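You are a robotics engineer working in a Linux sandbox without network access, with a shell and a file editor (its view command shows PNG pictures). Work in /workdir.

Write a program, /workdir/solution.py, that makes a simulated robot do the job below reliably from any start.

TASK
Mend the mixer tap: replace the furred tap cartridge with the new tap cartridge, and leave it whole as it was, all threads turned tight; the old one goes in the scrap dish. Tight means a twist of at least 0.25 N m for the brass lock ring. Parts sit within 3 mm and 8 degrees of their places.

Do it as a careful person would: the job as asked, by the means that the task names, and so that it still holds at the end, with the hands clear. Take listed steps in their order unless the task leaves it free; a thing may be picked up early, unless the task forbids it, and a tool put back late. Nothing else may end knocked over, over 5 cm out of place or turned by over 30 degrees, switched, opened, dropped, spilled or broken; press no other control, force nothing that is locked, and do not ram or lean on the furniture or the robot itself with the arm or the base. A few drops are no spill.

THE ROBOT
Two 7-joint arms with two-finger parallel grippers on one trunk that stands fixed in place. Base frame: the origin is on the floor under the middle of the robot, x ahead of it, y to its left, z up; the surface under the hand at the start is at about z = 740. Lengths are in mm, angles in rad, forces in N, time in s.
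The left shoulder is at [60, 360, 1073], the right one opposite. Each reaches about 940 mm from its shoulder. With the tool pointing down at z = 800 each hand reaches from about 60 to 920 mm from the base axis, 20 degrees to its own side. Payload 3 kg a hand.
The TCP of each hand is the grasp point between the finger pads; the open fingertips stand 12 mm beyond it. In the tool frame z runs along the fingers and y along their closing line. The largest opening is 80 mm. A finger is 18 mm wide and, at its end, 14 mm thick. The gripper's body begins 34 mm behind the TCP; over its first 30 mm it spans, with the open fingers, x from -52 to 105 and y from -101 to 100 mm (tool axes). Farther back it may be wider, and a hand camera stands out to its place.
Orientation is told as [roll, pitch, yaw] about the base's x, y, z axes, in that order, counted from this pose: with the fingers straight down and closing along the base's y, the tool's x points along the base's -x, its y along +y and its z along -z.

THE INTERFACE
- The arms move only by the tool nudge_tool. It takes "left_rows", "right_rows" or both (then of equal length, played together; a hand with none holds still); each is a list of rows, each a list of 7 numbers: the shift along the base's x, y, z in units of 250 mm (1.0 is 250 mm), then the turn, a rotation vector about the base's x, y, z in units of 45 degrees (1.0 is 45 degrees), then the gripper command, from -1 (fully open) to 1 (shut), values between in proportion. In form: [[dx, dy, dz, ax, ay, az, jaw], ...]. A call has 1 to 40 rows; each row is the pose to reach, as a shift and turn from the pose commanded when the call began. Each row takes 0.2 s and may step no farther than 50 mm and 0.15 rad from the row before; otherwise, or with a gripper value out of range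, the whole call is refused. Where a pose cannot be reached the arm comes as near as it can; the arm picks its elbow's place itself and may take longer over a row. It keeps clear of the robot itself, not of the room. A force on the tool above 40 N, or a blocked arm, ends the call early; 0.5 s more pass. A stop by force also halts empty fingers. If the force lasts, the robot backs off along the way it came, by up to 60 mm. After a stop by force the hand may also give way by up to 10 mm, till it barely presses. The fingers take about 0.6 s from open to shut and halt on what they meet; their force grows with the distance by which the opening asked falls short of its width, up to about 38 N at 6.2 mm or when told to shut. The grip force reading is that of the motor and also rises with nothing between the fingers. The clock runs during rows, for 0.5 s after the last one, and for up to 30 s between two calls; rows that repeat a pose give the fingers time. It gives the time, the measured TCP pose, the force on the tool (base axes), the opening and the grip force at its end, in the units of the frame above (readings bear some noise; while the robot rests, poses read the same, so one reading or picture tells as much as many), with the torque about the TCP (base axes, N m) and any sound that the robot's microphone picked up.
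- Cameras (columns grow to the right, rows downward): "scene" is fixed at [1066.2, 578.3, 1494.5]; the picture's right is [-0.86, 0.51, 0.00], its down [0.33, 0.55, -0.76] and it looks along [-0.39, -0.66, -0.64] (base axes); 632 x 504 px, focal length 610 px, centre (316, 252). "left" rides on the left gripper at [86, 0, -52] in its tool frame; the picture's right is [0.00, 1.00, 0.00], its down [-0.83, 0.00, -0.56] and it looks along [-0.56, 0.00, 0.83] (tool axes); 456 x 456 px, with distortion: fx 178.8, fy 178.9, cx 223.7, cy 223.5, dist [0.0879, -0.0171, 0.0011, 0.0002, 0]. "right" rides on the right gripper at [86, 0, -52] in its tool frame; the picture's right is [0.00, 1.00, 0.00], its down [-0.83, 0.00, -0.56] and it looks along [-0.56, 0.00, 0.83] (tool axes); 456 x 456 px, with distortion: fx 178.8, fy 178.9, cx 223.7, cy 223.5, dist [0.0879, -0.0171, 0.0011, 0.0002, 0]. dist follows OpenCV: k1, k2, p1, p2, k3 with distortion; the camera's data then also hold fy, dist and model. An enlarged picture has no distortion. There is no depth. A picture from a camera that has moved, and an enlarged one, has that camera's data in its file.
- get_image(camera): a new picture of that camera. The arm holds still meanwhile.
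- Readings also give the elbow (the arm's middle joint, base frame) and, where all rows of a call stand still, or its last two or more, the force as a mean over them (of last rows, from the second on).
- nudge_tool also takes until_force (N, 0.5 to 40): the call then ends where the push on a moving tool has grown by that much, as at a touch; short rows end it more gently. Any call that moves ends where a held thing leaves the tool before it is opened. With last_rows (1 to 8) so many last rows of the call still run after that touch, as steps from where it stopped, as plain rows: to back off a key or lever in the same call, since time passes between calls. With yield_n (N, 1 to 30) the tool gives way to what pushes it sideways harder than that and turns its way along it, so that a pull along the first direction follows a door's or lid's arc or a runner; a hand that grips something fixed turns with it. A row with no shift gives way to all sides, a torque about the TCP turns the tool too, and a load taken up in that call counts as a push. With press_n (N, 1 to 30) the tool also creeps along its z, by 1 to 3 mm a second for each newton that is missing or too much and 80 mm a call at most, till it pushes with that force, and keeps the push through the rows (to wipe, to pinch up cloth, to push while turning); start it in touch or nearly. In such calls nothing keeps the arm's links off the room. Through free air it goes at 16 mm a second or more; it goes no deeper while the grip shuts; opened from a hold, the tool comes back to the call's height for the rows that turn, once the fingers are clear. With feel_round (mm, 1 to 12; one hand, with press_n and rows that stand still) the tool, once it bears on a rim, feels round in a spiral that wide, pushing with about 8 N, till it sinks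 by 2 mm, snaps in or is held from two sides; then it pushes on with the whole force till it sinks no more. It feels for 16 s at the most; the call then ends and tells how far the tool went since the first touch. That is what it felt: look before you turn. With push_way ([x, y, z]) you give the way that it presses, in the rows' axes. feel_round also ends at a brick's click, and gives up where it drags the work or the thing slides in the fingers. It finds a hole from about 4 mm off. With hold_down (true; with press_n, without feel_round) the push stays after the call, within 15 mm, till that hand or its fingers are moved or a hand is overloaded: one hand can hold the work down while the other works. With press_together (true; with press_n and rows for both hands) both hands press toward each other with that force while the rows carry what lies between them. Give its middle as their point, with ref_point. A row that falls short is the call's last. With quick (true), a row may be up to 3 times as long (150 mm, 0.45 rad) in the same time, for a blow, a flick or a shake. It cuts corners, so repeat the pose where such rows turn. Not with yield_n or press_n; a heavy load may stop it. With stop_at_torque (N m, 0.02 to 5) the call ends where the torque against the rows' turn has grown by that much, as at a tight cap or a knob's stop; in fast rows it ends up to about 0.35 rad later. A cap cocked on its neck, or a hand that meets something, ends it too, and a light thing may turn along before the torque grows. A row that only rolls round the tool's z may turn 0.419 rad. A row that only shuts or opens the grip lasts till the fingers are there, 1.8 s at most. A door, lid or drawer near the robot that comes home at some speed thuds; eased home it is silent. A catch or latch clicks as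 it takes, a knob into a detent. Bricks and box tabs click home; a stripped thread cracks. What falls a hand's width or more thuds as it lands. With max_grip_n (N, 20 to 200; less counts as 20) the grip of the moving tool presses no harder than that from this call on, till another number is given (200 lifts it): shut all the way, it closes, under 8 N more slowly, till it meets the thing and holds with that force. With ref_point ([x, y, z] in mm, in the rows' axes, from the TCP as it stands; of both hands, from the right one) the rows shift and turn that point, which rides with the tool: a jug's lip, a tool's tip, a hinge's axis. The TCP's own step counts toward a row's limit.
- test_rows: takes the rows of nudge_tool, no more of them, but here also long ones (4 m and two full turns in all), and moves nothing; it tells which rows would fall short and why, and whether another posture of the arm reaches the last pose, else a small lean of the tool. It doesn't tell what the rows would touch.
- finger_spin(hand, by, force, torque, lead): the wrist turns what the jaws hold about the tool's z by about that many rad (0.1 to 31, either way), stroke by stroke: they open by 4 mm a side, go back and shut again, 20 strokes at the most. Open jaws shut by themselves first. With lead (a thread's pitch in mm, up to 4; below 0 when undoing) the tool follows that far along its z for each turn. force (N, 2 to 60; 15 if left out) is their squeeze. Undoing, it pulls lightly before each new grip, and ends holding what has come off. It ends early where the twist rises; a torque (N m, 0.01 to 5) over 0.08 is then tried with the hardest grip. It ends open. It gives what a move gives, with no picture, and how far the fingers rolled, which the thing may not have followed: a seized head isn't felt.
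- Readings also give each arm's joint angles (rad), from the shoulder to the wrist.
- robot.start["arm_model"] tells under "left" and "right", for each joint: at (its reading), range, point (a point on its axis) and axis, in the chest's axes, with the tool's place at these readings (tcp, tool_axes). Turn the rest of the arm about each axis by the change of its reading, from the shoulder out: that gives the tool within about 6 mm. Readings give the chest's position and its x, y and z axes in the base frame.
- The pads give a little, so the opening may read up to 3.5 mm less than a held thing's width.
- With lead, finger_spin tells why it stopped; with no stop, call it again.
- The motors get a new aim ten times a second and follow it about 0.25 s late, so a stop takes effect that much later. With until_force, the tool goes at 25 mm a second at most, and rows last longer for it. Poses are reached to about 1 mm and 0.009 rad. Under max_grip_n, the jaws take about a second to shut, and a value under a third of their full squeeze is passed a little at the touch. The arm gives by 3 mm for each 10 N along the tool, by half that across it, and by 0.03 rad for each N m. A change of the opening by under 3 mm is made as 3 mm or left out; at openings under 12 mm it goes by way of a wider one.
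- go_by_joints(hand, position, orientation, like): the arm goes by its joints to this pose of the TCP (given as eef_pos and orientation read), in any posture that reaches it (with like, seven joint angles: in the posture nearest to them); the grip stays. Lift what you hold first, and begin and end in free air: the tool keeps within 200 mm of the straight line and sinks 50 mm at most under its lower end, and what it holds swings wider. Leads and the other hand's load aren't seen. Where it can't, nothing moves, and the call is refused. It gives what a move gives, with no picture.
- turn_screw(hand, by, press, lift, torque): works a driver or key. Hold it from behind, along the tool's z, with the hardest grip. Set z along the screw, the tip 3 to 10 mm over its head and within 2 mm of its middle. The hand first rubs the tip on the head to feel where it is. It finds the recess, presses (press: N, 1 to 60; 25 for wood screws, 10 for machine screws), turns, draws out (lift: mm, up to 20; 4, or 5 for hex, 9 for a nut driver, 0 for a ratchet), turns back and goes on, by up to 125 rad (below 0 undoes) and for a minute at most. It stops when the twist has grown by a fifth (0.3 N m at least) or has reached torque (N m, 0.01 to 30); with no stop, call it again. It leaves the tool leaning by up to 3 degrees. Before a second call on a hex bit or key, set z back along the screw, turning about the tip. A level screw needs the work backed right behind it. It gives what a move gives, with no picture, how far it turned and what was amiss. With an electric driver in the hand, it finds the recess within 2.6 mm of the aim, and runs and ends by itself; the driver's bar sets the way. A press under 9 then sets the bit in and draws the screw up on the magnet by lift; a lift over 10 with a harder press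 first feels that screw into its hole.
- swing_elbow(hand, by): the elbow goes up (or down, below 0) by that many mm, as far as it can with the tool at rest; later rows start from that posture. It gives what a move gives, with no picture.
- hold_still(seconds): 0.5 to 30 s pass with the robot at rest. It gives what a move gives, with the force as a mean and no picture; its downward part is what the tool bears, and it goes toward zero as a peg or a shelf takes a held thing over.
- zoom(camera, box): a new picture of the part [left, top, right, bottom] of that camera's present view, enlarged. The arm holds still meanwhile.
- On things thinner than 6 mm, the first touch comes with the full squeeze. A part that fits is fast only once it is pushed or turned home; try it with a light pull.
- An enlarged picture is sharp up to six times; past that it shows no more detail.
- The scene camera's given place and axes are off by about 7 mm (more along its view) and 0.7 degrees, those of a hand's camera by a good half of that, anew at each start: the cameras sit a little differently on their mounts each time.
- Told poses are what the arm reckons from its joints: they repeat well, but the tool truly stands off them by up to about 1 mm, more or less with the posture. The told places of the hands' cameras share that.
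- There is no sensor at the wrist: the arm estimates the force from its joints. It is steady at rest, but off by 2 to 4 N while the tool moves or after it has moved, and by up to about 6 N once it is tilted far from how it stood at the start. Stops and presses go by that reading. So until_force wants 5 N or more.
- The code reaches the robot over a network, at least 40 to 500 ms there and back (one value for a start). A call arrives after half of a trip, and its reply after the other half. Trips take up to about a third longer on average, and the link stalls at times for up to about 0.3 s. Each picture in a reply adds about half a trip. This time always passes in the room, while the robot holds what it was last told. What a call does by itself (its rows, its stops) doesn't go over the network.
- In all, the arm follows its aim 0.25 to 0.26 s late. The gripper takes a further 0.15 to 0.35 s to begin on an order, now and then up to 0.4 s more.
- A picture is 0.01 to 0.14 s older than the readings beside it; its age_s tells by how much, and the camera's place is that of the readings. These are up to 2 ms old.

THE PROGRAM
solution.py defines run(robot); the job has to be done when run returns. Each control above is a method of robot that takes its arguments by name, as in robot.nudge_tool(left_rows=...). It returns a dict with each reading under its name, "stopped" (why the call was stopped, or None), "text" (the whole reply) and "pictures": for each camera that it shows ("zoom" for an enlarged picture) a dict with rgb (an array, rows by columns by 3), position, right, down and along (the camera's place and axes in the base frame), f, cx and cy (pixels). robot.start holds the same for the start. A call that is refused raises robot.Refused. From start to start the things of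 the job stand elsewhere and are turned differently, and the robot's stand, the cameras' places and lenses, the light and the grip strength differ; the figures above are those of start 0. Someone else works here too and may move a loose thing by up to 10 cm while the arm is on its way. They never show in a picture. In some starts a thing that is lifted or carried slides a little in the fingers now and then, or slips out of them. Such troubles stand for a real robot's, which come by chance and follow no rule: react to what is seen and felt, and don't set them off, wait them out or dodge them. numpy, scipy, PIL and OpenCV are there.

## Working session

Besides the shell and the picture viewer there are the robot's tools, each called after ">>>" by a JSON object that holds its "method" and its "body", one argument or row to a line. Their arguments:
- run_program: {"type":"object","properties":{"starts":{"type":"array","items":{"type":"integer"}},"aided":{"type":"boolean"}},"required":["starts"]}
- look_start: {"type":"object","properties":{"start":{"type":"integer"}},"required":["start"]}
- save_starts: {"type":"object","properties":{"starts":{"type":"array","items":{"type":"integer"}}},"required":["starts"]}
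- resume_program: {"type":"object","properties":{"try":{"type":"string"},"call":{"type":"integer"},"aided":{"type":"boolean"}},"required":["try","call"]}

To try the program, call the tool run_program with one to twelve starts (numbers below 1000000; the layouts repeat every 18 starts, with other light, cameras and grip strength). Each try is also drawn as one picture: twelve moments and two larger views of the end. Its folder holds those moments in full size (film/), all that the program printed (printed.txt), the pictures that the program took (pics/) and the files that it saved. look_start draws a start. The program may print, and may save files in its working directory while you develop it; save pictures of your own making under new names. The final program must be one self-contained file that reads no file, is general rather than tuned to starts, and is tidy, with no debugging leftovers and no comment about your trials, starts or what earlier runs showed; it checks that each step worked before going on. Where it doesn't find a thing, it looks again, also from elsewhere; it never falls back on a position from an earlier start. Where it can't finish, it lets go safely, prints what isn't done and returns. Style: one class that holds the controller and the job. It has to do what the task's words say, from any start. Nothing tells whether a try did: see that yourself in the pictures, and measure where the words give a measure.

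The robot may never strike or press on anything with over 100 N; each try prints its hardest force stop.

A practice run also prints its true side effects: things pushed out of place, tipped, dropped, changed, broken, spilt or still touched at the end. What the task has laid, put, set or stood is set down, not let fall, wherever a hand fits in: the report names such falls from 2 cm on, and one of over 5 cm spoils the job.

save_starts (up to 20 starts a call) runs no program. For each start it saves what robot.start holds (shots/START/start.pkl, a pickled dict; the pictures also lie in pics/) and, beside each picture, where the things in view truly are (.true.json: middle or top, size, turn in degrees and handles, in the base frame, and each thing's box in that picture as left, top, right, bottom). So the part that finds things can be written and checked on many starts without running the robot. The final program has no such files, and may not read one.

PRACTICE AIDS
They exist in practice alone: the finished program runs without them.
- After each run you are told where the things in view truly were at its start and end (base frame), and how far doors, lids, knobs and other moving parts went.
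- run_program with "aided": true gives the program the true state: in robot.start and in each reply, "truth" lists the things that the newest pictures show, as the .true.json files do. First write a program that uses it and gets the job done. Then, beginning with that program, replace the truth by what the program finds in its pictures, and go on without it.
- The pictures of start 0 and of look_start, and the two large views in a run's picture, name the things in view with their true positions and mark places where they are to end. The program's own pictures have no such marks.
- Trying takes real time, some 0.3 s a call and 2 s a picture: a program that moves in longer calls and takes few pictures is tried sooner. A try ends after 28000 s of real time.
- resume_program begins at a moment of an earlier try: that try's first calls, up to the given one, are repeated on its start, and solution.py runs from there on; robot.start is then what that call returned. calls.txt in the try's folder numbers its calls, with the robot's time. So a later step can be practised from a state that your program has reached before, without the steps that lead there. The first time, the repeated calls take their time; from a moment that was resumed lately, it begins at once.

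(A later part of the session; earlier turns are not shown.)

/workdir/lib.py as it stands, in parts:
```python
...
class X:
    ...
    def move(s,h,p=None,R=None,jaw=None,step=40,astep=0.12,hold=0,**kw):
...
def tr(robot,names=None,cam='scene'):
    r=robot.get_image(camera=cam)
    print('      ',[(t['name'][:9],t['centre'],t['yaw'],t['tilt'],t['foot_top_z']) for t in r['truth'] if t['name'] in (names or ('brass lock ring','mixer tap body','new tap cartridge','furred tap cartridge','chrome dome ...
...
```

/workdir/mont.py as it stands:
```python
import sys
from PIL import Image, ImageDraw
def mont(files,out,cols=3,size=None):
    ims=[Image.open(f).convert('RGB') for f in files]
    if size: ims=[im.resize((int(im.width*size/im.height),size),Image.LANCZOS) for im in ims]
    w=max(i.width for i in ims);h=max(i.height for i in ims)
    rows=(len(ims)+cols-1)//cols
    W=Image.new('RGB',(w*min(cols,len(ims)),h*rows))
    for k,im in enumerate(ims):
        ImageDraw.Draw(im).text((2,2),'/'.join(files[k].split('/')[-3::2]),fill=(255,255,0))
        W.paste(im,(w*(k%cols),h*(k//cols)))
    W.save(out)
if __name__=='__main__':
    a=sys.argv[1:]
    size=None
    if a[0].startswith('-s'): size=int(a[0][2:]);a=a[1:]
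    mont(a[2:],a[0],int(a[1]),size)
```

```bash
cd /workdir; cut -c1-260 runs/015_start0/log.txt | grep -v '^      ' | sed -n '1,200p' | awk 'NR>8' | cut -c1-235 | head -100
```

```text
9 calibrate/zoom zoom {'camera': 'right', 'box': [185, 158, 261, 234]}
10 15.9 calibrate/roll r 7 [0.0, 0.0, 0.0] 2.55  -> [750.3, 27.6, 1045.6] [-0.187, 0.105, 2.594] F [-0.1, -0.3, -0.6] Tz 0.02 w 80.0 g 0.0 el 1247.0 
11 calibrate/zoom zoom {'camera': 'right', 'box': [186, 157, 262, 233]}
12 17.5 calibrate/move r 3 [18.9, 9.7, -85.0] -0.0  -> [769.2, 37.1, 961.3] [-0.115, 0.068, 2.594] F [1.4, 0.6, -0.3] Tz 0.13 w 80.0 g 0.2 el 1177.1 
13 calibrate/zoom zoom {'camera': 'right', 'box': [181, 207, 265, 291]}
14 19.9 calibrate/roll r 7 [-0.0, -0.0, -0.0] -2.57  -> [769.3, 37.0, 959.9] [0.065, -0.124, -0.009] F [0.8, -0.5, 0.1] Tz 0.13 w 80.0 g 0.1 el 1186.9 
15 calibrate/zoom zoom {'camera': 'right', 'box': [182, 207, 266, 291]}
16 21.8 withdraw/go/move r 4 [-40.4, -22.6, 120.1] 0.0  -> [728.9, 15.1, 1080.2] [0.009, -0.005, 0.0] F [0.7, 0.9, 0.0] Tz 0.04 w 80.0 g 0.1 el 1225.0 
17 25.4 withdraw/go/move r 14 [-268.8, -483.0, 29.8] -0.0  -> [460.0, -468.6, 1110.0] [0.0, -0.004, 0.004] F [0.9, 0.5, 0.2] Tz 0.06 w 80.0 g 0.1 el 1393.1 
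18 28.7 calibrate/travel/go/move l 13 [298.1, -421.4, -29.8] 0.0  -> [757.9, 46.6, 1081.1] [-0.004, -0.007, 0.004] F [0.9, 1.0, 1.7] Tz -0.06 w 80.0 g 0.1 el 1227.8 
19 29.7 calibrate/travel/go/move l 1 [16.1, -6.6, -32.1] -0.0  -> [774.4, 40.2, 1047.9] [-0.016, -0.038, -0.005] F [-1.2, -0.4, 1.0] Tz 0.04 w 80.0 g 0.2 el 1213.0 
20 calibrate get_image {'camera': 'left'}
21 calibrate/zoom zoom {'camera': 'left', 'box': [150, 78, 302, 230]}
22 31.3 calibrate/move l 1 [-5.1, 1.9, 1.0] 0.01  -> [769.5, 41.8, 1049.1] [-0.016, -0.04, 0.003] F [0.3, 0.9, 0.9] Tz -0.05 w 80.0 g 0.0 el 1225.2 
23 calibrate/zoom zoom {'camera': 'left', 'box': [185, 156, 261, 232]}
24 33.7 calibrate/roll l 7 [-0.0, -0.0, -0.0] -2.6  -> [769.0, 42.1, 1049.0] [0.033, 0.03, -2.607] F [0.6, 1.3, 0.1] Tz 0.1 w 80.0 g 0.0 el 1221.0 
25 calibrate/zoom zoom {'camera': 'left', 'box': [185, 158, 261, 234]}
26 35.3 calibrate/move l 3 [5.0, -2.1, -88.0] 0.01  -> [773.8, 40.2, 961.4] [0.004, 0.002, -2.597] F [-0.1, 1.5, 0.6] Tz -0.03 w 80.0 g 0.0 el 1190.0 
27 calibrate/zoom zoom {'camera': 'left', 'box': [181, 207, 265, 291]}
28 37.8 calibrate/roll l 7 [0.0, 0.0, 0.0] 2.6  -> [774.3, 40.4, 961.4] [-0.005, -0.012, 0.009] F [0.8, -0.8, 0.1] Tz 0.04 w 80.0 g 0.0 el 1201.0 
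29 calibrate/zoom zoom {'camera': 'left', 'box': [181, 206, 265, 290]}
30 39.5 pull_off/reach_for/over_tap/travel/go/move l 1 [-0.3, -0.4, -6.4] -0.01  -> [773.9, 39.6, 955.0] [0.003, 0.002, -0.007] F [0.9, 0.6, 0.5] Tz 0.1 w 66.0 g 0.0 el 1194.1 
31 pull_off/reach_for/over_tap/find_on_tap/zoom zoom {'camera': 'left', 'box': [171, 202, 277, 308]}
32 40.9 pull_off/reach_for/move l 1 [0.1, 0.4, -22.5] 0.01  -> [773.9, 40.3, 932.2] [0.003, 0.002, 0.002] F [1.0, 2.0, -0.8] Tz 0.04 w 66.0 g 0.1 el 1189.0 
33 41.8 pull_off/reach_for/move l 1 [0.1, -0.3, 0.3] -0.0  -> [773.9, 39.2, 932.9] [-0.007, -0.002, 0.002] F [1.2, 1.7, -0.5] Tz -0.01 w 66.0 g 0.1 el 1192.0 
34 42.6 pull_off/reach_for/move l 1 [0.1, 0.8, -0.4] -0.0  -> [774.4, 40.9, 932.0] [0.007, 0.002, 0.002] F [1.2, 1.1, -0.3] Tz -0.02 w 66.0 g 0.2 el 1187.9 
35 43.5 pull_off/reach_for/move l 1 [-0.4, -0.9, 0.5] -0.0  -> [773.8, 39.8, 932.6] [-0.005, -0.002, 0.002] F [2.0, 1.8, 0.0] Tz -0.13 w 66.0 g 0.1 el 1190.8 
36 45.4 pull_off/reach_for/lower l 6 [-0.0, -0.0, -25.1] 0.0 {'until_force': 6.0} -> [773.7, 39.4, 907.4] [-0.005, 0.0, 0.002] F [-0.1, 0.4, 2.0] Tz -0.17 w 66.0 g 0.0 el 1182.9 
37 47.2 pull_off/reach_for/grip/jaws l 1 [0.0, 0.0, 0.0] 0.0  -> [774.0, 40.1, 907.6] [-0.004, 0.0, -0.005] F [1.1, 0.8, 1.7] Tz -0.13 w 42.2 g 38.0 el 1184.0 
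38 49.4 pull_off l 7 [0.0, 0.0, 14.0] 0.0  -> [773.2, 39.6, 921.6] [-0.004, 0.0, -0.005] F [-0.5, 0.3, -1.4] Tz -0.04 w 42.2 g 38.3 el 1189.0 ['heard: pop']
39 50.5 pull_off l 2 [0.0, 0.0, 8.9] 0.0  -> [773.3, 39.8, 930.1] [-0.004, 0.0, -0.005] F [0.2, -0.7, -2.0] Tz 0.01 w 42.2 g 38.7 el 1190.9 
40 pull_off/snapshot/zoom zoom {'camera': 'left', 'box': [151, 229, 295, 373]}
41 51.7 park/set_down/travel/go/move l 1 [0.0, 0.0, 34.9] 0.0  -> [773.7, 40.0, 965.6] [-0.004, 0.0, -0.005] F [1.4, -0.4, -0.9] Tz -0.08 w 42.2 g 38.2 el 1197.8 
42 54.2 park/set_down/travel/go/move l 9 [-4.7, 330.0, -0.6] 0.0  -> [769.2, 369.6, 964.9] [0.004, 0.0, 0.0] F [0.2, 0.3, 0.1] Tz -0.02 w 42.2 g 38.2 el 1287.9 
43 55.9 park/set_down/travel/go/move l 5 [-0.2, 0.4, -189.4] 0.0  -> [769.3, 370.2, 775.7] [0.0, -0.003, 0.001] F [0.0, 0.3, -0.1] Tz -0.08 w 42.2 g 38.3 el 1206.1 
44 park/set_down/snapshot/zoom zoom {'camera': 'left', 'box': [151, 229, 295, 373]}
45 58.4 park/set_down/lower l 6 [-0.0, -0.0, -25.2] 0.0 {'until_force': 6.0} -> [768.8, 370.3, 753.0] [0.0, 0.0, 0.002] F [-1.2, 1.5, 2.0] Tz -0.06 w 42.2 g 38.2 el 1191.9 ["stopped in row 6 (left hand): the force on the tool changed b
46 59.7 park/set_down/jaws l 1 [0.0, 0.0, 0.0] 0.0  -> [768.8, 370.3, 753.0] [0.0, 0.0, 0.002] F [-1.1, 1.4, 1.9] Tz -0.04 w 66.2 g 0.0 el 1192.0 
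47 60.8 park/set_down l 2 [0.0, 0.0, 50.0] 0.0  -> [768.6, 369.8, 802.7] [0.0, 0.0, 0.002] F [-0.3, 0.3, -0.1] Tz -0.05 w 66.2 g 0.0 el 1222.0 
48 62.5 pull_off/reach_for/over_tap/travel/go/move l 5 [0.0, 0.0, 162.3] -0.0  -> [768.6, 370.1, 965.0] [0.002, 0.0, 0.002] F [0.7, 1.1, -1.2] Tz -0.04 w 70.2 g 0.0 el 1289.0 
49 65.0 pull_off/reach_for/over_tap/travel/go/move l 9 [5.4, -330.1, -10.0] -0.0  -> [773.7, 40.8, 954.7] [0.004, 0.0, 0.002] F [-0.2, -0.2, -0.7] Tz 0.04 w 70.2 g 0.0 el 1195.0 
50 pull_off/reach_for/over_tap/find_on_tap/zoom zoom {'camera': 'left', 'box': [179, 184, 265, 270]}
51 66.4 pull_off/reach_for/move l 2 [0.3, -0.8, -53.2] -0.0  -> [774.0, 38.9, 903.1] [-0.009, -0.003, 0.0] F [1.3, 0.0, 0.7] Tz 0.1 w 70.2 g 0.1 el 1182.1 
52 67.3 pull_off/reach_for/move l 1 [0.0, 1.1, -1.6] 0.0  -> [774.8, 40.3, 900.3] [0.003, 0.0, 0.002] F [0.3, -0.3, 2.0] Tz 0.16 w 70.2 g 0.1 el 1178.0 
53 68.4 pull_off/reach_for/move l 1 [-0.8, -0.3, 1.2] -0.0  -> [773.3, 39.9, 901.6] [-0.003, 0.006, -0.009] F [0.3, -0.8, 1.0] Tz 0.09 w 70.2 g 0.0 el 1181.1 
54 69.3 pull_off/reach_for/move l 1 [0.7, 0.1, -0.1] 0.01  -> [774.7, 40.4, 901.5] [0.002, -0.009, 0.004] F [-0.7, -1.8, 0.1] Tz 0.11 w 70.2 g 0.0 el 1182.1 
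55 71.0 pull_off/reach_for/lower l 5 [-0.0, -0.0, -25.0] 0.0 {'until_force': 6.0} -> [774.7, 40.4, 876.8] [0.002, -0.009, 0.002] F [0.4, -0.2, 2.3] Tz 0.08 w 70.2 g 0.1 el 1171.9 
56 73.0 pull_off/reach_for/grip/jaws l 1 [0.0, 0.0, 0.0] 0.0  -> [774.6, 40.2, 876.9] [0.002, -0.009, 0.002] F [0.7, -0.3, 1.3] Tz 0.09 w 46.8 g 38.4 el 1171.9 
57 75.1 pull_off l 7 [0.0, 0.0, 14.0] 0.0  -> [774.3, 40.6, 890.7] [0.002, -0.009, 0.002] F [-0.7, 0.7, -0.6] Tz 0.02 w 46.8 g 38.1 el 1179.0 ['heard: pop']
58 76.8 pull_off l 5 [0.0, 0.0, 39.8] 0.0  -> [774.2, 40.3, 930.7] [0.002, -0.007, 0.002] F [-0.8, 0.5, -0.8] Tz 0.08 w 47.0 g 37.6 el 1190.9 
59 pull_off/snapshot/zoom zoom {'camera': 'left', 'box': [151, 229, 295, 373]}
60 78.8 park/set_down/travel/go/move l 1 [0.0, 0.0, 34.3] -0.0  -> [774.2, 40.2, 963.3] [0.0, 0.005, 0.002] F [0.4, 0.4, 0.0] Tz 0.06 w 47.0 g 38.3 el 1194.3 
61 81.5 park/set_down/travel/go/move l 10 [-80.2, 374.8, 1.7] -0.0  -> [694.3, 415.1, 965.2] [0.0, 0.0, 0.002] F [0.0, -0.4, 0.2] Tz -0.09 w 47.0 g 38.1 el 1337.2 
62 84.0 park/set_down/travel/go/move l 5 [-0.3, -0.1, -189.7] -0.0  -> [693.5, 415.2, 777.3] [0.002, -0.001, 0.002] F [0.8, 0.3, -0.8] Tz -0.03 w 47.0 g 38.0 el 1260.2 
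63 park/set_down/snapshot/zoom zoom {'camera': 'left', 'box': [151, 229, 295, 373]}
64 86.4 park/set_down/lower l 6 [-0.0, -0.0, -26.8] 0.0 {'until_force': 6.0} -> [693.8, 415.0, 753.6] [0.002, -0.001, 0.002] F [0.1, 1.7, 0.8] Tz 0.12 w 47.0 g 38.3 el 1245.0 ["stopped in row 6 (left hand): the force on the tool change
65 88.1 park/set_down/jaws l 1 [0.0, 0.0, 0.0] 0.0  -> [693.8, 415.0, 753.6] [0.002, -0.001, 0.002] F [0.1, 1.7, 0.9] Tz 0.11 w 70.0 g 0.1 el 1245.0 
66 89.2 park/set_down l 2 [0.0, 0.0, 50.0] 0.0  -> [693.4, 415.0, 803.6] [0.002, -0.001, 0.002] F [-1.5, 1.5, -0.1] Tz -0.12 w 70.0 g 0.1 el 1275.0 
67 90.9 unscrew_ring/reach_for/over_tap/travel/go/move l 5 [0.0, 0.0, 161.4] -0.0  -> [693.3, 415.3, 964.4] [0.002, -0.001, 0.002] F [0.1, 0.1, 0.5] Tz 0.08 w 60.0 g 0.0 el 1337.1 
68 94.4 unscrew_ring/reach_for/over_tap/travel/go/go/move l 14 [40.4, -187.6, -4.7] -1.86  -> [734.5, 227.6, 960.4] [-0.007, 0.004, -1.859] F [-1.5, 0.4, -1.0] Tz 0.07 w 60.0 g 0.1 el 1300.0 
69 97.9 unscrew_ring/reach_for/over_tap/travel/go/move l 14 [39.5, -187.6, -5.4] -1.86  -> [773.8, 39.7, 955.0] [0.005, -0.002, 2.562] F [0.0, 1.6, 0.3] Tz 0.0 w 60.0 g 0.1 el 1182.9 
70 unscrew_ring/reach_for/over_tap/find_on_tap/zoom zoom {'camera': 'left', 'box': [179, 183, 265, 269]}
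71 99.3 unscrew_ring/reach_for/move l 2 [0.2, 0.3, -51.5] 0.0  -> [773.7, 40.2, 904.0] [-0.005, -0.003, 2.564] F [0.3, 0.5, 2.1] Tz 0.0 w 60.0 g 0.0 el 1167.9 
72 100.3 unscrew_ring/reach_for/move l 1 [0.3, -0.2, -0.5] -0.0  -> [774.8, 39.8, 902.9] [0.005, -0.004, 2.564] F [-0.2, 0.1, 1.8] Tz 0.0 w 60.0 g 0.1 el 1165.9 
73 101.2 unscrew_ring/reach_for/move l 1 [-0.8, 0.2, 0.6] -0.0  -> [773.9, 40.3, 903.7] [-0.005, 0.005, 2.564] F [0.4, -0.1, 1.5] Tz 0.04 w 60.0 g 0.1 el 1170.9 
74 102.1 unscrew_ring/reach_for/move l 1 [0.1, -0.3, -0.2] -0.0  -> [773.5, 39.6, 903.9] [0.004, -0.003, 2.564] F [0.8, 0.5, 1.7] Tz 0.08 w 60.0 g 0.0 el 1167.9 
75 104.0 unscrew_ring/reach_for/lower l 6 [-0.0, -0.0, -25.4] 0.0 {'until_force': 6.0} -> [773.3, 39.6, 878.0] [0.004, -0.003, 2.564] F [0.2, 1.5, 1.7] Tz 0.2 w 60.0 g 0.0 el 1158.1 
76 106.0 unscrew_ring/reach_for/grip/jaws l 1 [0.0, 0.0, 0.0] 0.0  -> [774.0, 40.2, 878.3] [0.004, -0.003, 2.564] F [0.5, 1.4, 1.1] Tz 0.24 w 40.0 g 38.2 el 1158.1 
77 108.0 unscrew_ring/roll l 6 [0.0, 0.0, 0.1] 0.6  -> [774.0, 40.3, 878.4] [0.003, -0.003, -3.112] F [-0.1, 0.8, 1.6] Tz 0.15 w 40.0 g 38.8 el 1161.9 
78 111.5 unscrew_ring/roll l 14 [0.0, 0.0, 1.0] 4.2  -> [773.9, 40.1, 879.1] [-0.003, 0.005, 1.082] F [-1.2, 1.1, 1.4] Tz -0.14 w 40.0 g 37.7 el 1172.0 
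79 112.7 unscrew_ring/jaws l 1 [0.0, 0.0, 0.0] 0.0  -> [773.9, 40.1, 879.1] [-0.003, 0.005, 1.082] F [0.0, 0.7, 0.4] Tz -0.1 w 54.0 g 0.1 el 1172.0 
80 115.8 unscrew_ring/roll l 12 [-0.0, -0.0, -0.0] -4.8  -> [773.8, 39.7, 879.1] [0.003, 0.001, 2.553] F [0.2, 2.2, -1.0] Tz -0.01 w 54.0 g 0.0 el 1159.8 
81 116.8 unscrew_ring/move l 1 [0.2, 0.3, 0.5] 0.01  -> [773.7, 39.7, 879.3] [0.004, 0.002, 2.576] F [0.0, 1.7, -0.6] Tz 0.04 w 54.0 g 0.1 el 1159.8 
82 117.6 unscrew_ring/move l 1 [0.3, 0.3, 0.3] -0.01  -> [774.3, 40.6, 879.4] [0.004, 0.002, 2.567] F [0.0, 1.0, -0.3] Tz 0.09 w 54.0 g 0.1 el 1159.8 
83 118.5 unscrew_ring/move l 1 [-0.3, -0.6, 0.2] -0.0  -> [773.7, 39.3, 880.1] [-0.005, 0.002, 2.559] F [0.7, 2.0, -0.2] Tz 0.08 w 54.0 g 0.0 el 1160.8 
84 119.5 unscrew_ring/move l 1 [0.3, 0.7, -0.5] 0.0  -> [773.6, 40.3, 879.8] [0.002, -0.005, 2.564] F [0.1, 1.1, 1.3] Tz 0.11 w 54.0 g 0.1 el 1157.9 
85 121.3 unscrew_ring/grip/jaws l 1 [0.0, 0.0, 0.0] 0.0  -> [773.6, 40.3, 879.7] [0.002, -0.005, 2.564] F [0.2, 1.0, 1.1] Tz 0.15 w 40.5 g 37.8 el 1157.9 
86 125.5 unscrew_ring/roll l 17 [0.0, 0.0, 1.1] 4.8  -> [773.8, 40.2, 880.7] [0.0, 0.007, 1.082] F [-0.8, 1.7, -0.3] Tz -0.06 w 40.5 g 38.2 el 1172.1 
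87 126.8 unscrew_ring/jaws l 1 [0.0, 0.0, 0.0] 0.0  -> [773.8, 40.2, 880.7] [0.0, 0.007, 1.082] F [-0.5, 1.6, -0.3] Tz -0.03 w 54.5 g 0.2 el 1172.1 
88 129.9 unscrew_ring/roll l 12 [-0.0, -0.0, -0.0] -4.8  -> [774.0, 40.6, 880.8] [0.009, -0.003, 2.561] F [-0.4, -0.1, 1.2] Tz 0.03 w 54.5 g 0.0 el 1157.8 
89 130.8 unscrew_ring/move l 1 [0.0, -0.6, -0.0] 0.0  -> [774.0, 39.9, 880.7] [0.0, -0.004, 2.566] F [-0.2, -0.1, 0.6] Tz 0.05 w 54.5 g 0.0 el 1158.0 
90 132.6 unscrew_ring/grip/jaws l 1 [0.0, 0.0, 0.0] 0.0  -> [774.0, 40.0, 880.8] [0.0, -0.004, 2.566] F [-0.3, -0.1, 0.5] Tz 0.06 w 40.0 g 38.1 el 1158.0 
91 136.5 unscrew_ring/roll l 16 [0.0, 0.0, 1.1] 4.8  -> [774.2, 40.6, 881.9] [0.002, 0.007, 1.085] F [1.5, 2.6, -0.9] Tz 0.22 w 39.8 g 36.3 el 1171.1 
92 137.8 unscrew_ring/jaws l 1 [0.0, 0.0, 0.0] 0.0  -> [773.7, 39.7, 881.7] [0.002, 0.007, 1.084] F [0.9, 0.6, -0.9] Tz 0.16 w 53.8 g 0.0 el 1172.0 
93 141.0 unscrew_ring/roll l 12 [-0.0, -0.0, -0.0] -4.8  -> [773.9, 40.1, 881.6] [0.007, -0.002, 2.564] F [0.4, 0.4, 0.7] Tz 0.16 w 53.8 g 0.2 el 1159.1 
94 141.9 unscrew_ring/move l 1 [0.1, -0.1, 0.3] -0.0  -> [774.1, 40.0, 882.0] [0.009, -0.002, 2.573] F [0.5, -0.1, 0.7] Tz 0.13 w 53.8 g 0.1 el 1159.1 
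95 142.8 unscrew_ring/move l 1 [-0.1, 0.0, -0.1] -0.01  -> [774.1, 40.1, 881.8] [-0.005, -0.002, 2.557] F [0.6, 0.1, 0.6] Tz 0.07 w 53.8 g 0.1 el 1160.0 
96 143.7 unscrew_ring/move l 1 [-0.1, -0.1, 0.1] 0.01  -> [774.1, 40.1, 881.8] [-0.005, -0.002, 2.567] F [0.5, 0.1, 0.8] Tz 0.06 w 53.8 g 0.0 el 1160.0 
97 145.5 unscrew_ring/grip/jaws l 1 [0.0, 0.0, 0.0] 0.0  -> [774.1, 40.2, 882.0] [0.002, -0.002, 2.566] F [0.4, 0.2, 0.5] Tz 0.11 w 40.0 g 38.2 el 1160.1 
98 149.6 unscrew_ring/roll l 17 [0.0, 0.0, 1.1] 4.8  -> [773.7, 40.0, 883.3] [0.0, 0.003, 1.084] F [1.1, -0.1, -0.7] Tz 0.03 w 40.0 g 38.3 el 1173.2 
99 151.4 unscrew_ring l 5 [0.0, 0.0, 5.0] 0.0 {'until_force': 6.0} -> [774.4, 39.7, 888.1] [0.0, 0.004, 1.082] F [1.1, -0.7, -2.4] Tz -0.05 w 40.0 g 37.8 el 1174.1 
100 153.4 unscrew_ring l 6 [0.0, 0.0, 42.9] 0.0  -> [774.1, 39.9, 931.4] [0.0, 0.004, 1.082] F [0.3, 0.4, -1.5] Tz -0.02 w 40.0 g 37.9 el 1187.9 
101 unscrew_ring/snapshot/zoom zoom {'camera': 'left', 'box': [151, 229, 295, 373]}
102 154.7 park/set_down/travel/go/move l 1 [0.0, 0.0, 33.6] 0.0  -> [773.9, 39.5, 963.4] [0.002, 0.004, 1.082] F [0.9, -0.1, 0.1] Tz 0.13 w 40.0 g 37.8 el 1194.0 
103 158.3 park/set_down/travel/go/move l 11 [10.1, 405.5, 1.6] 0.49  -> [783.9, 444.8, 966.2] [-0.003, -0.003, 1.574] F [-0.1, 0.6, -0.4] Tz 0.0 w 40.0 g 37.6 el 1266.1 
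104 160.8 park/set_down/travel/go/move l 5 [0.1, 0.2, -190.7] -0.0  -> [784.9, 445.5, 776.2] [-0.003, -0.003, 1.574] F [-2.1, 0.3, -0.4] Tz 0.04 w 40.0 g 38.1 el 1182.1 
105 park/set_down/snapshot/zoom zoom {'camera': 'left', 'box': [151, 229, 295, 373]}
106 163.3 park/set_down/lower l 6 [-0.0, -0.0, -25.7] 0.0 {'until_force': 6.0} -> [784.2, 445.5, 753.5] [-0.003, -0.003, 1.574] F [-1.1, 1.4, 1.0] Tz 0.01 w 40.0 g 37.9 el 1168.2 ["stopped in row 6 (left hand): the force on the tool ch
107 164.6 park/set_down/jaws l 1 [0.0, 0.0, 0.0] 0.0  -> [784.2, 445.5, 753.5] [-0.003, -0.003, 1.574] F [-1.0, 1.3, 1.1] Tz 0.0 w 60.0 g 0.1 el 1168.2 
108 165.7 park/set_down l 2 [0.0, 0.0, 50.0] 0.0  -> [784.1, 445.1, 803.8] [-0.002, -0.003, 1.574] F [0.0, 0.5, -1.2] Tz -0.11 w 60.0 g 0.0 el 1199.1 
```

```bash
cd /workdir; cut -c1-300 runs/015_start12/log.txt | sed -n '36,70p'
```

```text
      [('new tap', [683.0, -282.0, 783.0], -44.0, 0), ('chrome ', [774.0, -60.0, 877.0], 90.0, 0), ('tap lev', [801.0, -60.0, 910.0], 90.0, 0), ('mixer t', [802.0, -60.0, 813.0], 90.0, 0), ('scrap d', [739.0, 105.0, 763.0], 90.0, 0)]
26 29.3 calibrate/move r 3 [1.1, 1.0, -85.9] -0.01  -> [774.1, -60.1, 962.2] [0.002, 0.002, 2.594] F [0.6, 0.0, -0.1] Tz -0.01 w 79.9 g 0.0 el 1202.9 
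27 calibrate/zoom zoom {'camera': 'right', 'box': [181, 206, 265, 290]}
      [('new tap', [683.0, -282.0, 783.0], -44.0, 0), ('chrome ', [774.0, -60.0, 877.0], 90.0, 0), ('tap lev', [801.0, -60.0, 910.0], 90.0, 0), ('mixer t', [802.0, -60.0, 813.0], 90.0, 0), ('scrap d', [739.0, 105.0, 763.0], 90.0, 0)]
28 31.3 calibrate/roll r 7 [-0.0, -0.0, -0.0] -2.59  -> [774.3, -60.0, 961.4] [0.003, -0.002, -0.003] F [0.1, 0.3, -0.6] Tz 0.03 w 79.9 g 0.1 el 1211.0 
29 calibrate/zoom zoom {'camera': 'right', 'box': [181, 206, 265, 290]}
      [('new tap', [683.0, -282.0, 783.0], -44.0, 0), ('chrome ', [774.0, -60.0, 877.0], 90.0, 0), ('tap lev', [801.0, -60.0, 910.0], 90.0, 0), ('mixer t', [802.0, -60.0, 813.0], 90.0, 0), ('scrap d', [739.0, 105.0, 763.0], 90.0, 0)]
30 32.6 pull_off/reach_for/over_tap/travel/go/move r 1 [-0.3, 0.0, -6.4] 0.0  -> [773.8, -60.0, 955.2] [-0.005, 0.002, 0.002] F [-0.1, 0.0, 0.2] Tz 0.09 w 66.0 g 0.1 el 1208.9 
31 pull_off/reach_for/over_tap/find_on_tap/zoom zoom {'camera': 'right', 'box': [170, 202, 276, 308]}
      [('new tap', [683.0, -282.0, 783.0], -44.0, 0), ('chrome ', [774.0, -60.0, 877.0], 90.0, 0), ('tap lev', [801.0, -60.0, 910.0], 90.0, 0), ('mixer t', [802.0, -60.0, 813.0], 90.0, 0), ('scrap d', [739.0, 105.0, 763.0], 90.0, 0)]
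32 33.6 pull_off/reach_for/move r 1 [0.2, 0.0, -22.7] -0.0  -> [773.6, -60.1, 932.3] [0.004, -0.002, 0.002] F [0.6, -0.4, 0.0] Tz 0.05 w 66.0 g 0.1 el 1205.9 
33 34.4 pull_off/reach_for/move r 1 [0.4, 0.1, 0.2] -0.0  -> [774.5, -60.6, 932.0] [-0.003, 0.002, 0.002] F [0.0, -0.1, 0.2] Tz 0.12 w 66.0 g 0.0 el 1201.9 
34 35.1 pull_off/reach_for/move r 1 [-0.5, 0.6, 0.5] -0.0  -> [773.9, -59.0, 933.4] [-0.003, 0.002, 0.002] F [-0.2, -0.8, -0.6] Tz 0.19 w 66.0 g 0.1 el 1202.9 
35 35.9 pull_off/reach_for/move r 1 [0.1, -1.0, -0.9] -0.0  -> [773.5, -60.2, 932.6] [0.003, -0.003, 0.002] F [-0.4, -0.2, 0.1] Tz 0.1 w 66.0 g 0.1 el 1206.0 
36 37.6 pull_off/reach_for/lower r 6 [-0.0, -0.0, -25.1] 0.0 {'until_force': 6.0} -> [774.5, -60.4, 907.2] [0.003, -0.002, 0.002] F [0.2, -0.3, -0.7] Tz 0.24 w 66.0 g 0.0 el 1196.9 
37 39.3 pull_off/reach_for/grip/jaws r 1 [0.0, 0.0, 0.0] 0.0  -> [774.3, -59.6, 907.1] [0.003, -0.003, 0.002] F [2.5, 2.2, -0.2] Tz 0.21 w 42.2 g 29.3 el 1196.9 
38 41.2 pull_off r 7 [0.0, 0.0, 14.0] 0.0  -> [774.2, -60.9, 921.8] [0.005, -0.003, 0.002] F [-2.2, 0.2, 0.8] Tz 0.18 w 42.2 g 28.9 el 1203.1 ['heard: pop']
39 42.2 pull_off r 2 [0.0, 0.0, 8.7] 0.0  -> [774.2, -60.6, 929.7] [0.003, -0.003, 0.002] F [0.5, -0.5, -1.3] Tz -0.02 w 42.2 g 29.4 el 1204.0 
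40 pull_off/snapshot/zoom zoom {'camera': 'right', 'box': [151, 229, 295, 373]}
      [('new tap', [683.0, -282.0, 783.0], -44.0, 0), ('brass l', [772.0, -61.0, 873.0], 90.0, 0), ('chrome ', [772.0, -61.0, 877.0], 90.0, 0), ('tap lev', [801.0, -61.0, 933.0], 90.0, 0), ('furred ', [772.0, -61.0, 880.0], 90.0, 0), ('mixer t', [800.0, -61.0, 813.0], 90.0, 0), ('scrap d', [739.0, 1
Traceback (most recent call last):
  File "solution.py", line 587, in run
    try: m.mend()
         ~~~~~~^^
  File "solution.py", line 479, in mend
    self.park(main, name)
    ~~~~~~~~~^^^^^^^^^^^^
  File "solution.py", line 303, in park
    place = self.free_place(hand, name)
  File "solution.py", line 282, in free_place
    raise RuntimeError(f"there is no free place for the {name}")
RuntimeError: there is no free place for the lever
41  get_image {'camera': 'scene'}
      [('new tap', [683.0, -282.0, 783.0], -44.0, 0), ('brass l', [772.0, -61.0, 873.0], 90.0, 0), ('chrome ', [772.0, -61.0, 877.0], 90.0, 0), ('tap lev', [801.0, -61.0, 933.0], 90.0, 0), ('furred ', [772.0, -61.0, 880.0], 90.0, 0), ('mixer t', [800.0, -61.0, 813.0], 90.0, 0), ('scrap d', [739.0, 1
```

```bash
cd /workdir; cat > dev/p1.py <<'E'
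def run(robot):
    x=X(robot);h='left';x.jaw[h]=1
    p,R=x.cmd[h]
    for k in range(1,12):
        x.move(h,p+[0,0,1.5*k],hold=2)
        if k%2: tr(robot,('mixer tap body','brass lock ring'))
    x.move(h,p,step=3)
    tr(robot,('mixer tap body','brass lock ring'))
E
cat lib.py dev/p1.py > solution.py
```

```text
(no output)
```

>>> {"method": "resume_program", "body": {
  "try": "015_start0",
  "call": 76,
  "aided": true
}}

```text
start 0: the program ran to its end; ended at 125 s after 19 calls; force stops 0; side effects: mixer ring is still touched; picture: runs/016_start0/film.png
truly, at the start (base frame, mm): new tap cartridge middle [690.0, -108.0, 783.0], turned 7.0 degrees; chrome dome middle [774.0, 40.0, 877.0], turned 90.0 degrees; tap lever middle [801.0, 40.0, 910.0], turned 90.0 degrees; mixer scrap top [739.0, 205.0, 756.0], turned 90.0 degrees; mixer tap leaflet middle [548.0, 66.0, 873.0], turned 87.0 degrees; teal t-shirt middle [693.0, -428.0, 776.0], its own corners (two of the hem, then the upper outer ends) [[689.0, -349.0, 745.0], [697.0, -421.0, 745.0], [595.0, -477.0, 745.0], [770.0, -373.0, 745.0]], the middle of its top edge [670.0, -512.0, 749.0], 21% lying open
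truly, at the end (base frame, mm): new tap cartridge middle [690.0, -108.0, 783.0], turned 7.0 degrees; brass lock ring middle [774.0, 40.0, 874.0], turned 93.0 degrees; chrome dome middle [693.0, 415.0, 753.0], turned 90.0 degrees; tap lever middle [796.0, 370.0, 756.0], turned 90.0 degrees; mixer scrap top [739.0, 205.0, 756.0], turned 90.0 degrees; mixer tap body middle [801.0, 40.0, 814.0], turned 90.0 degrees; tap mending board middle [809.0, 40.0, 746.0], turned 90.0 degrees; scrap dish middle [739.0, 205.0, 763.0], turned 90.0 degrees; mixer tap leaflet middle [548.0, 66.0, 873.0], turned 87.0 degrees; toothbrush parts board middle [594.0, -110.0, 589.0], turned 90.0 degrees; teal t-shirt middle [693.0, -428.0, 776.0], its own corners (two of the hem, then the upper outer ends) [[689.0, -349.0, 745.0], [697.0, -421.0, 745.0], [595.0, -477.0, 745.0], [770.0, -373.0, 745.0]], the middle of its top edge [670.0, -512.0, 749.0], 21% lying open; ironing tray middle [684.0, -425.0, 755.0], turned 180.0 degrees
move t 107.3 pos [773.8, 40.0, 878.0] ori [0.004, -0.003, 2.564] F [0.6, 1.1, -1.4] T [0.0, 0.09, 0.23] w 40.0 g 37.9 el 1157.9 
       [('brass loc', [774.0, 40.0, 873.0], 90.0, 0, [865.0, 882.0]), ('mixer tap', [801.0, 40.0, 813.0], 90.0, 0, [752.0, 875.0])]
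move t 109.0 pos [773.8, 40.0, 878.0] ori [0.004, -0.003, 2.564] F [0.8, 0.8, -6.9] T [0.07, 0.07, 0.21] w 40.0 g 37.7 el 1157.9 
move t 110.3 pos [773.8, 40.0, 878.0] ori [0.004, -0.003, 2.564] F [0.3, 1.0, -10.0] T [0.01, 0.1, 0.22] w 40.0 g 38.1 el 1157.9 
       [('brass loc', [774.0, 40.0, 873.0], 90.0, 0, [865.0, 882.0]), ('mixer tap', [801.0, 40.0, 813.0], 90.0, 0, [752.0, 875.0])]
move t 111.9 pos [773.8, 40.0, 878.0] ori [0.004, -0.003, 2.564] F [0.2, 0.8, -15.4] T [0.0, 0.07, 0.2] w 40.0 g 38.0 el 1159.0 
move t 113.2 pos [773.8, 40.0, 879.7] ori [0.002, -0.003, 2.564] F [-0.3, 0.9, -16.7] T [0.0, 0.09, 0.17] w 39.8 g 36.6 el 1159.0 
       [('brass loc', [774.0, 40.0, 873.0], 92.0, 0, [865.0, 882.0]), ('mixer tap', [801.0, 40.0, 813.0], 90.0, 0, [752.0, 875.0])]
move t 114.8 pos [773.6, 39.7, 879.8] ori [0.002, -0.005, 2.566] F [0.7, 1.5, -19.6] T [0.04, 0.12, 0.27] w 39.8 g 36.8 el 1159.0 
move t 116.1 pos [773.6, 39.9, 880.7] ori [0.005, -0.007, 2.564] F [0.1, 1.3, -21.4] T [-0.09, 0.19, 0.19] w 39.8 g 37.0 el 1159.0 
       [('brass loc', [773.0, 40.0, 875.0], 93.0, 1, [866.0, 884.0]), ('mixer tap', [800.0, 40.0, 814.0], 90.0, 1, [751.0, 877.0])]
move t 117.8 pos [773.6, 40.2, 881.6] ori [0.005, -0.007, 2.564] F [0.4, 1.4, -21.8] T [-0.11, 0.19, 0.19] w 39.8 g 36.3 el 1159.9 
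move t 119.0 pos [773.4, 40.3, 883.3] ori [0.005, -0.007, 2.564] F [0.3, 2.1, -22.0] T [-0.16, 0.18, 0.17] w 39.8 g 36.5 el 1161.1 
       [('brass loc', [773.0, 40.0, 877.0], 93.0, 1, [868.0, 886.0]), ('mixer tap', [800.0, 40.0, 817.0], 90.0, 1, [753.0, 880.0])]
move t 120.6 pos [774.0, 39.7, 885.0] ori [0.005, -0.007, 2.564] F [0.2, 2.1, -22.4] T [-0.16, 0.18, 0.09] w 39.8 g 36.3 el 1159.8 
move t 121.9 pos [773.4, 40.5, 886.0] ori [0.005, -0.007, 2.564] F [0.7, 1.8, -22.6] T [-0.12, 0.22, 0.16] w 39.8 g 36.2 el 1160.9 
       [('brass loc', [773.0, 40.0, 880.0], 93.0, 1, [871.0, 889.0]), ('mixer tap', [800.0, 40.0, 819.0], 90.0, 1, [756.0, 883.0])]
move t 124.2 pos [774.1, 40.6, 880.4] ori [0.005, 0.002, 2.564] F [-6.6, 6.7, -4.8] T [-0.18, 0.34, 0.13] w 39.8 g 36.8 el 1160.0 
       [('brass loc', [774.0, 40.0, 874.0], 93.0, 1, [865.0, 883.0]), ('mixer tap', [801.0, 40.0, 814.0], 90.0, 1, [751.0, 876.0])]
```

```bash
cd /workdir; ls runs/015_start0/film; python3 mont.py tmp/m.png 3 $(ls runs/015_start0/film/* | head -12 | awk 'NR%2==0')
```

```text
00_0s.png
01_16s.png
02_29s.png
03_45s.png
04_62s.png
05_82s.png
06_94s.png
07_113s.png
08_137s.png
09_161s.png
10_182s.png
11_197s.png
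```

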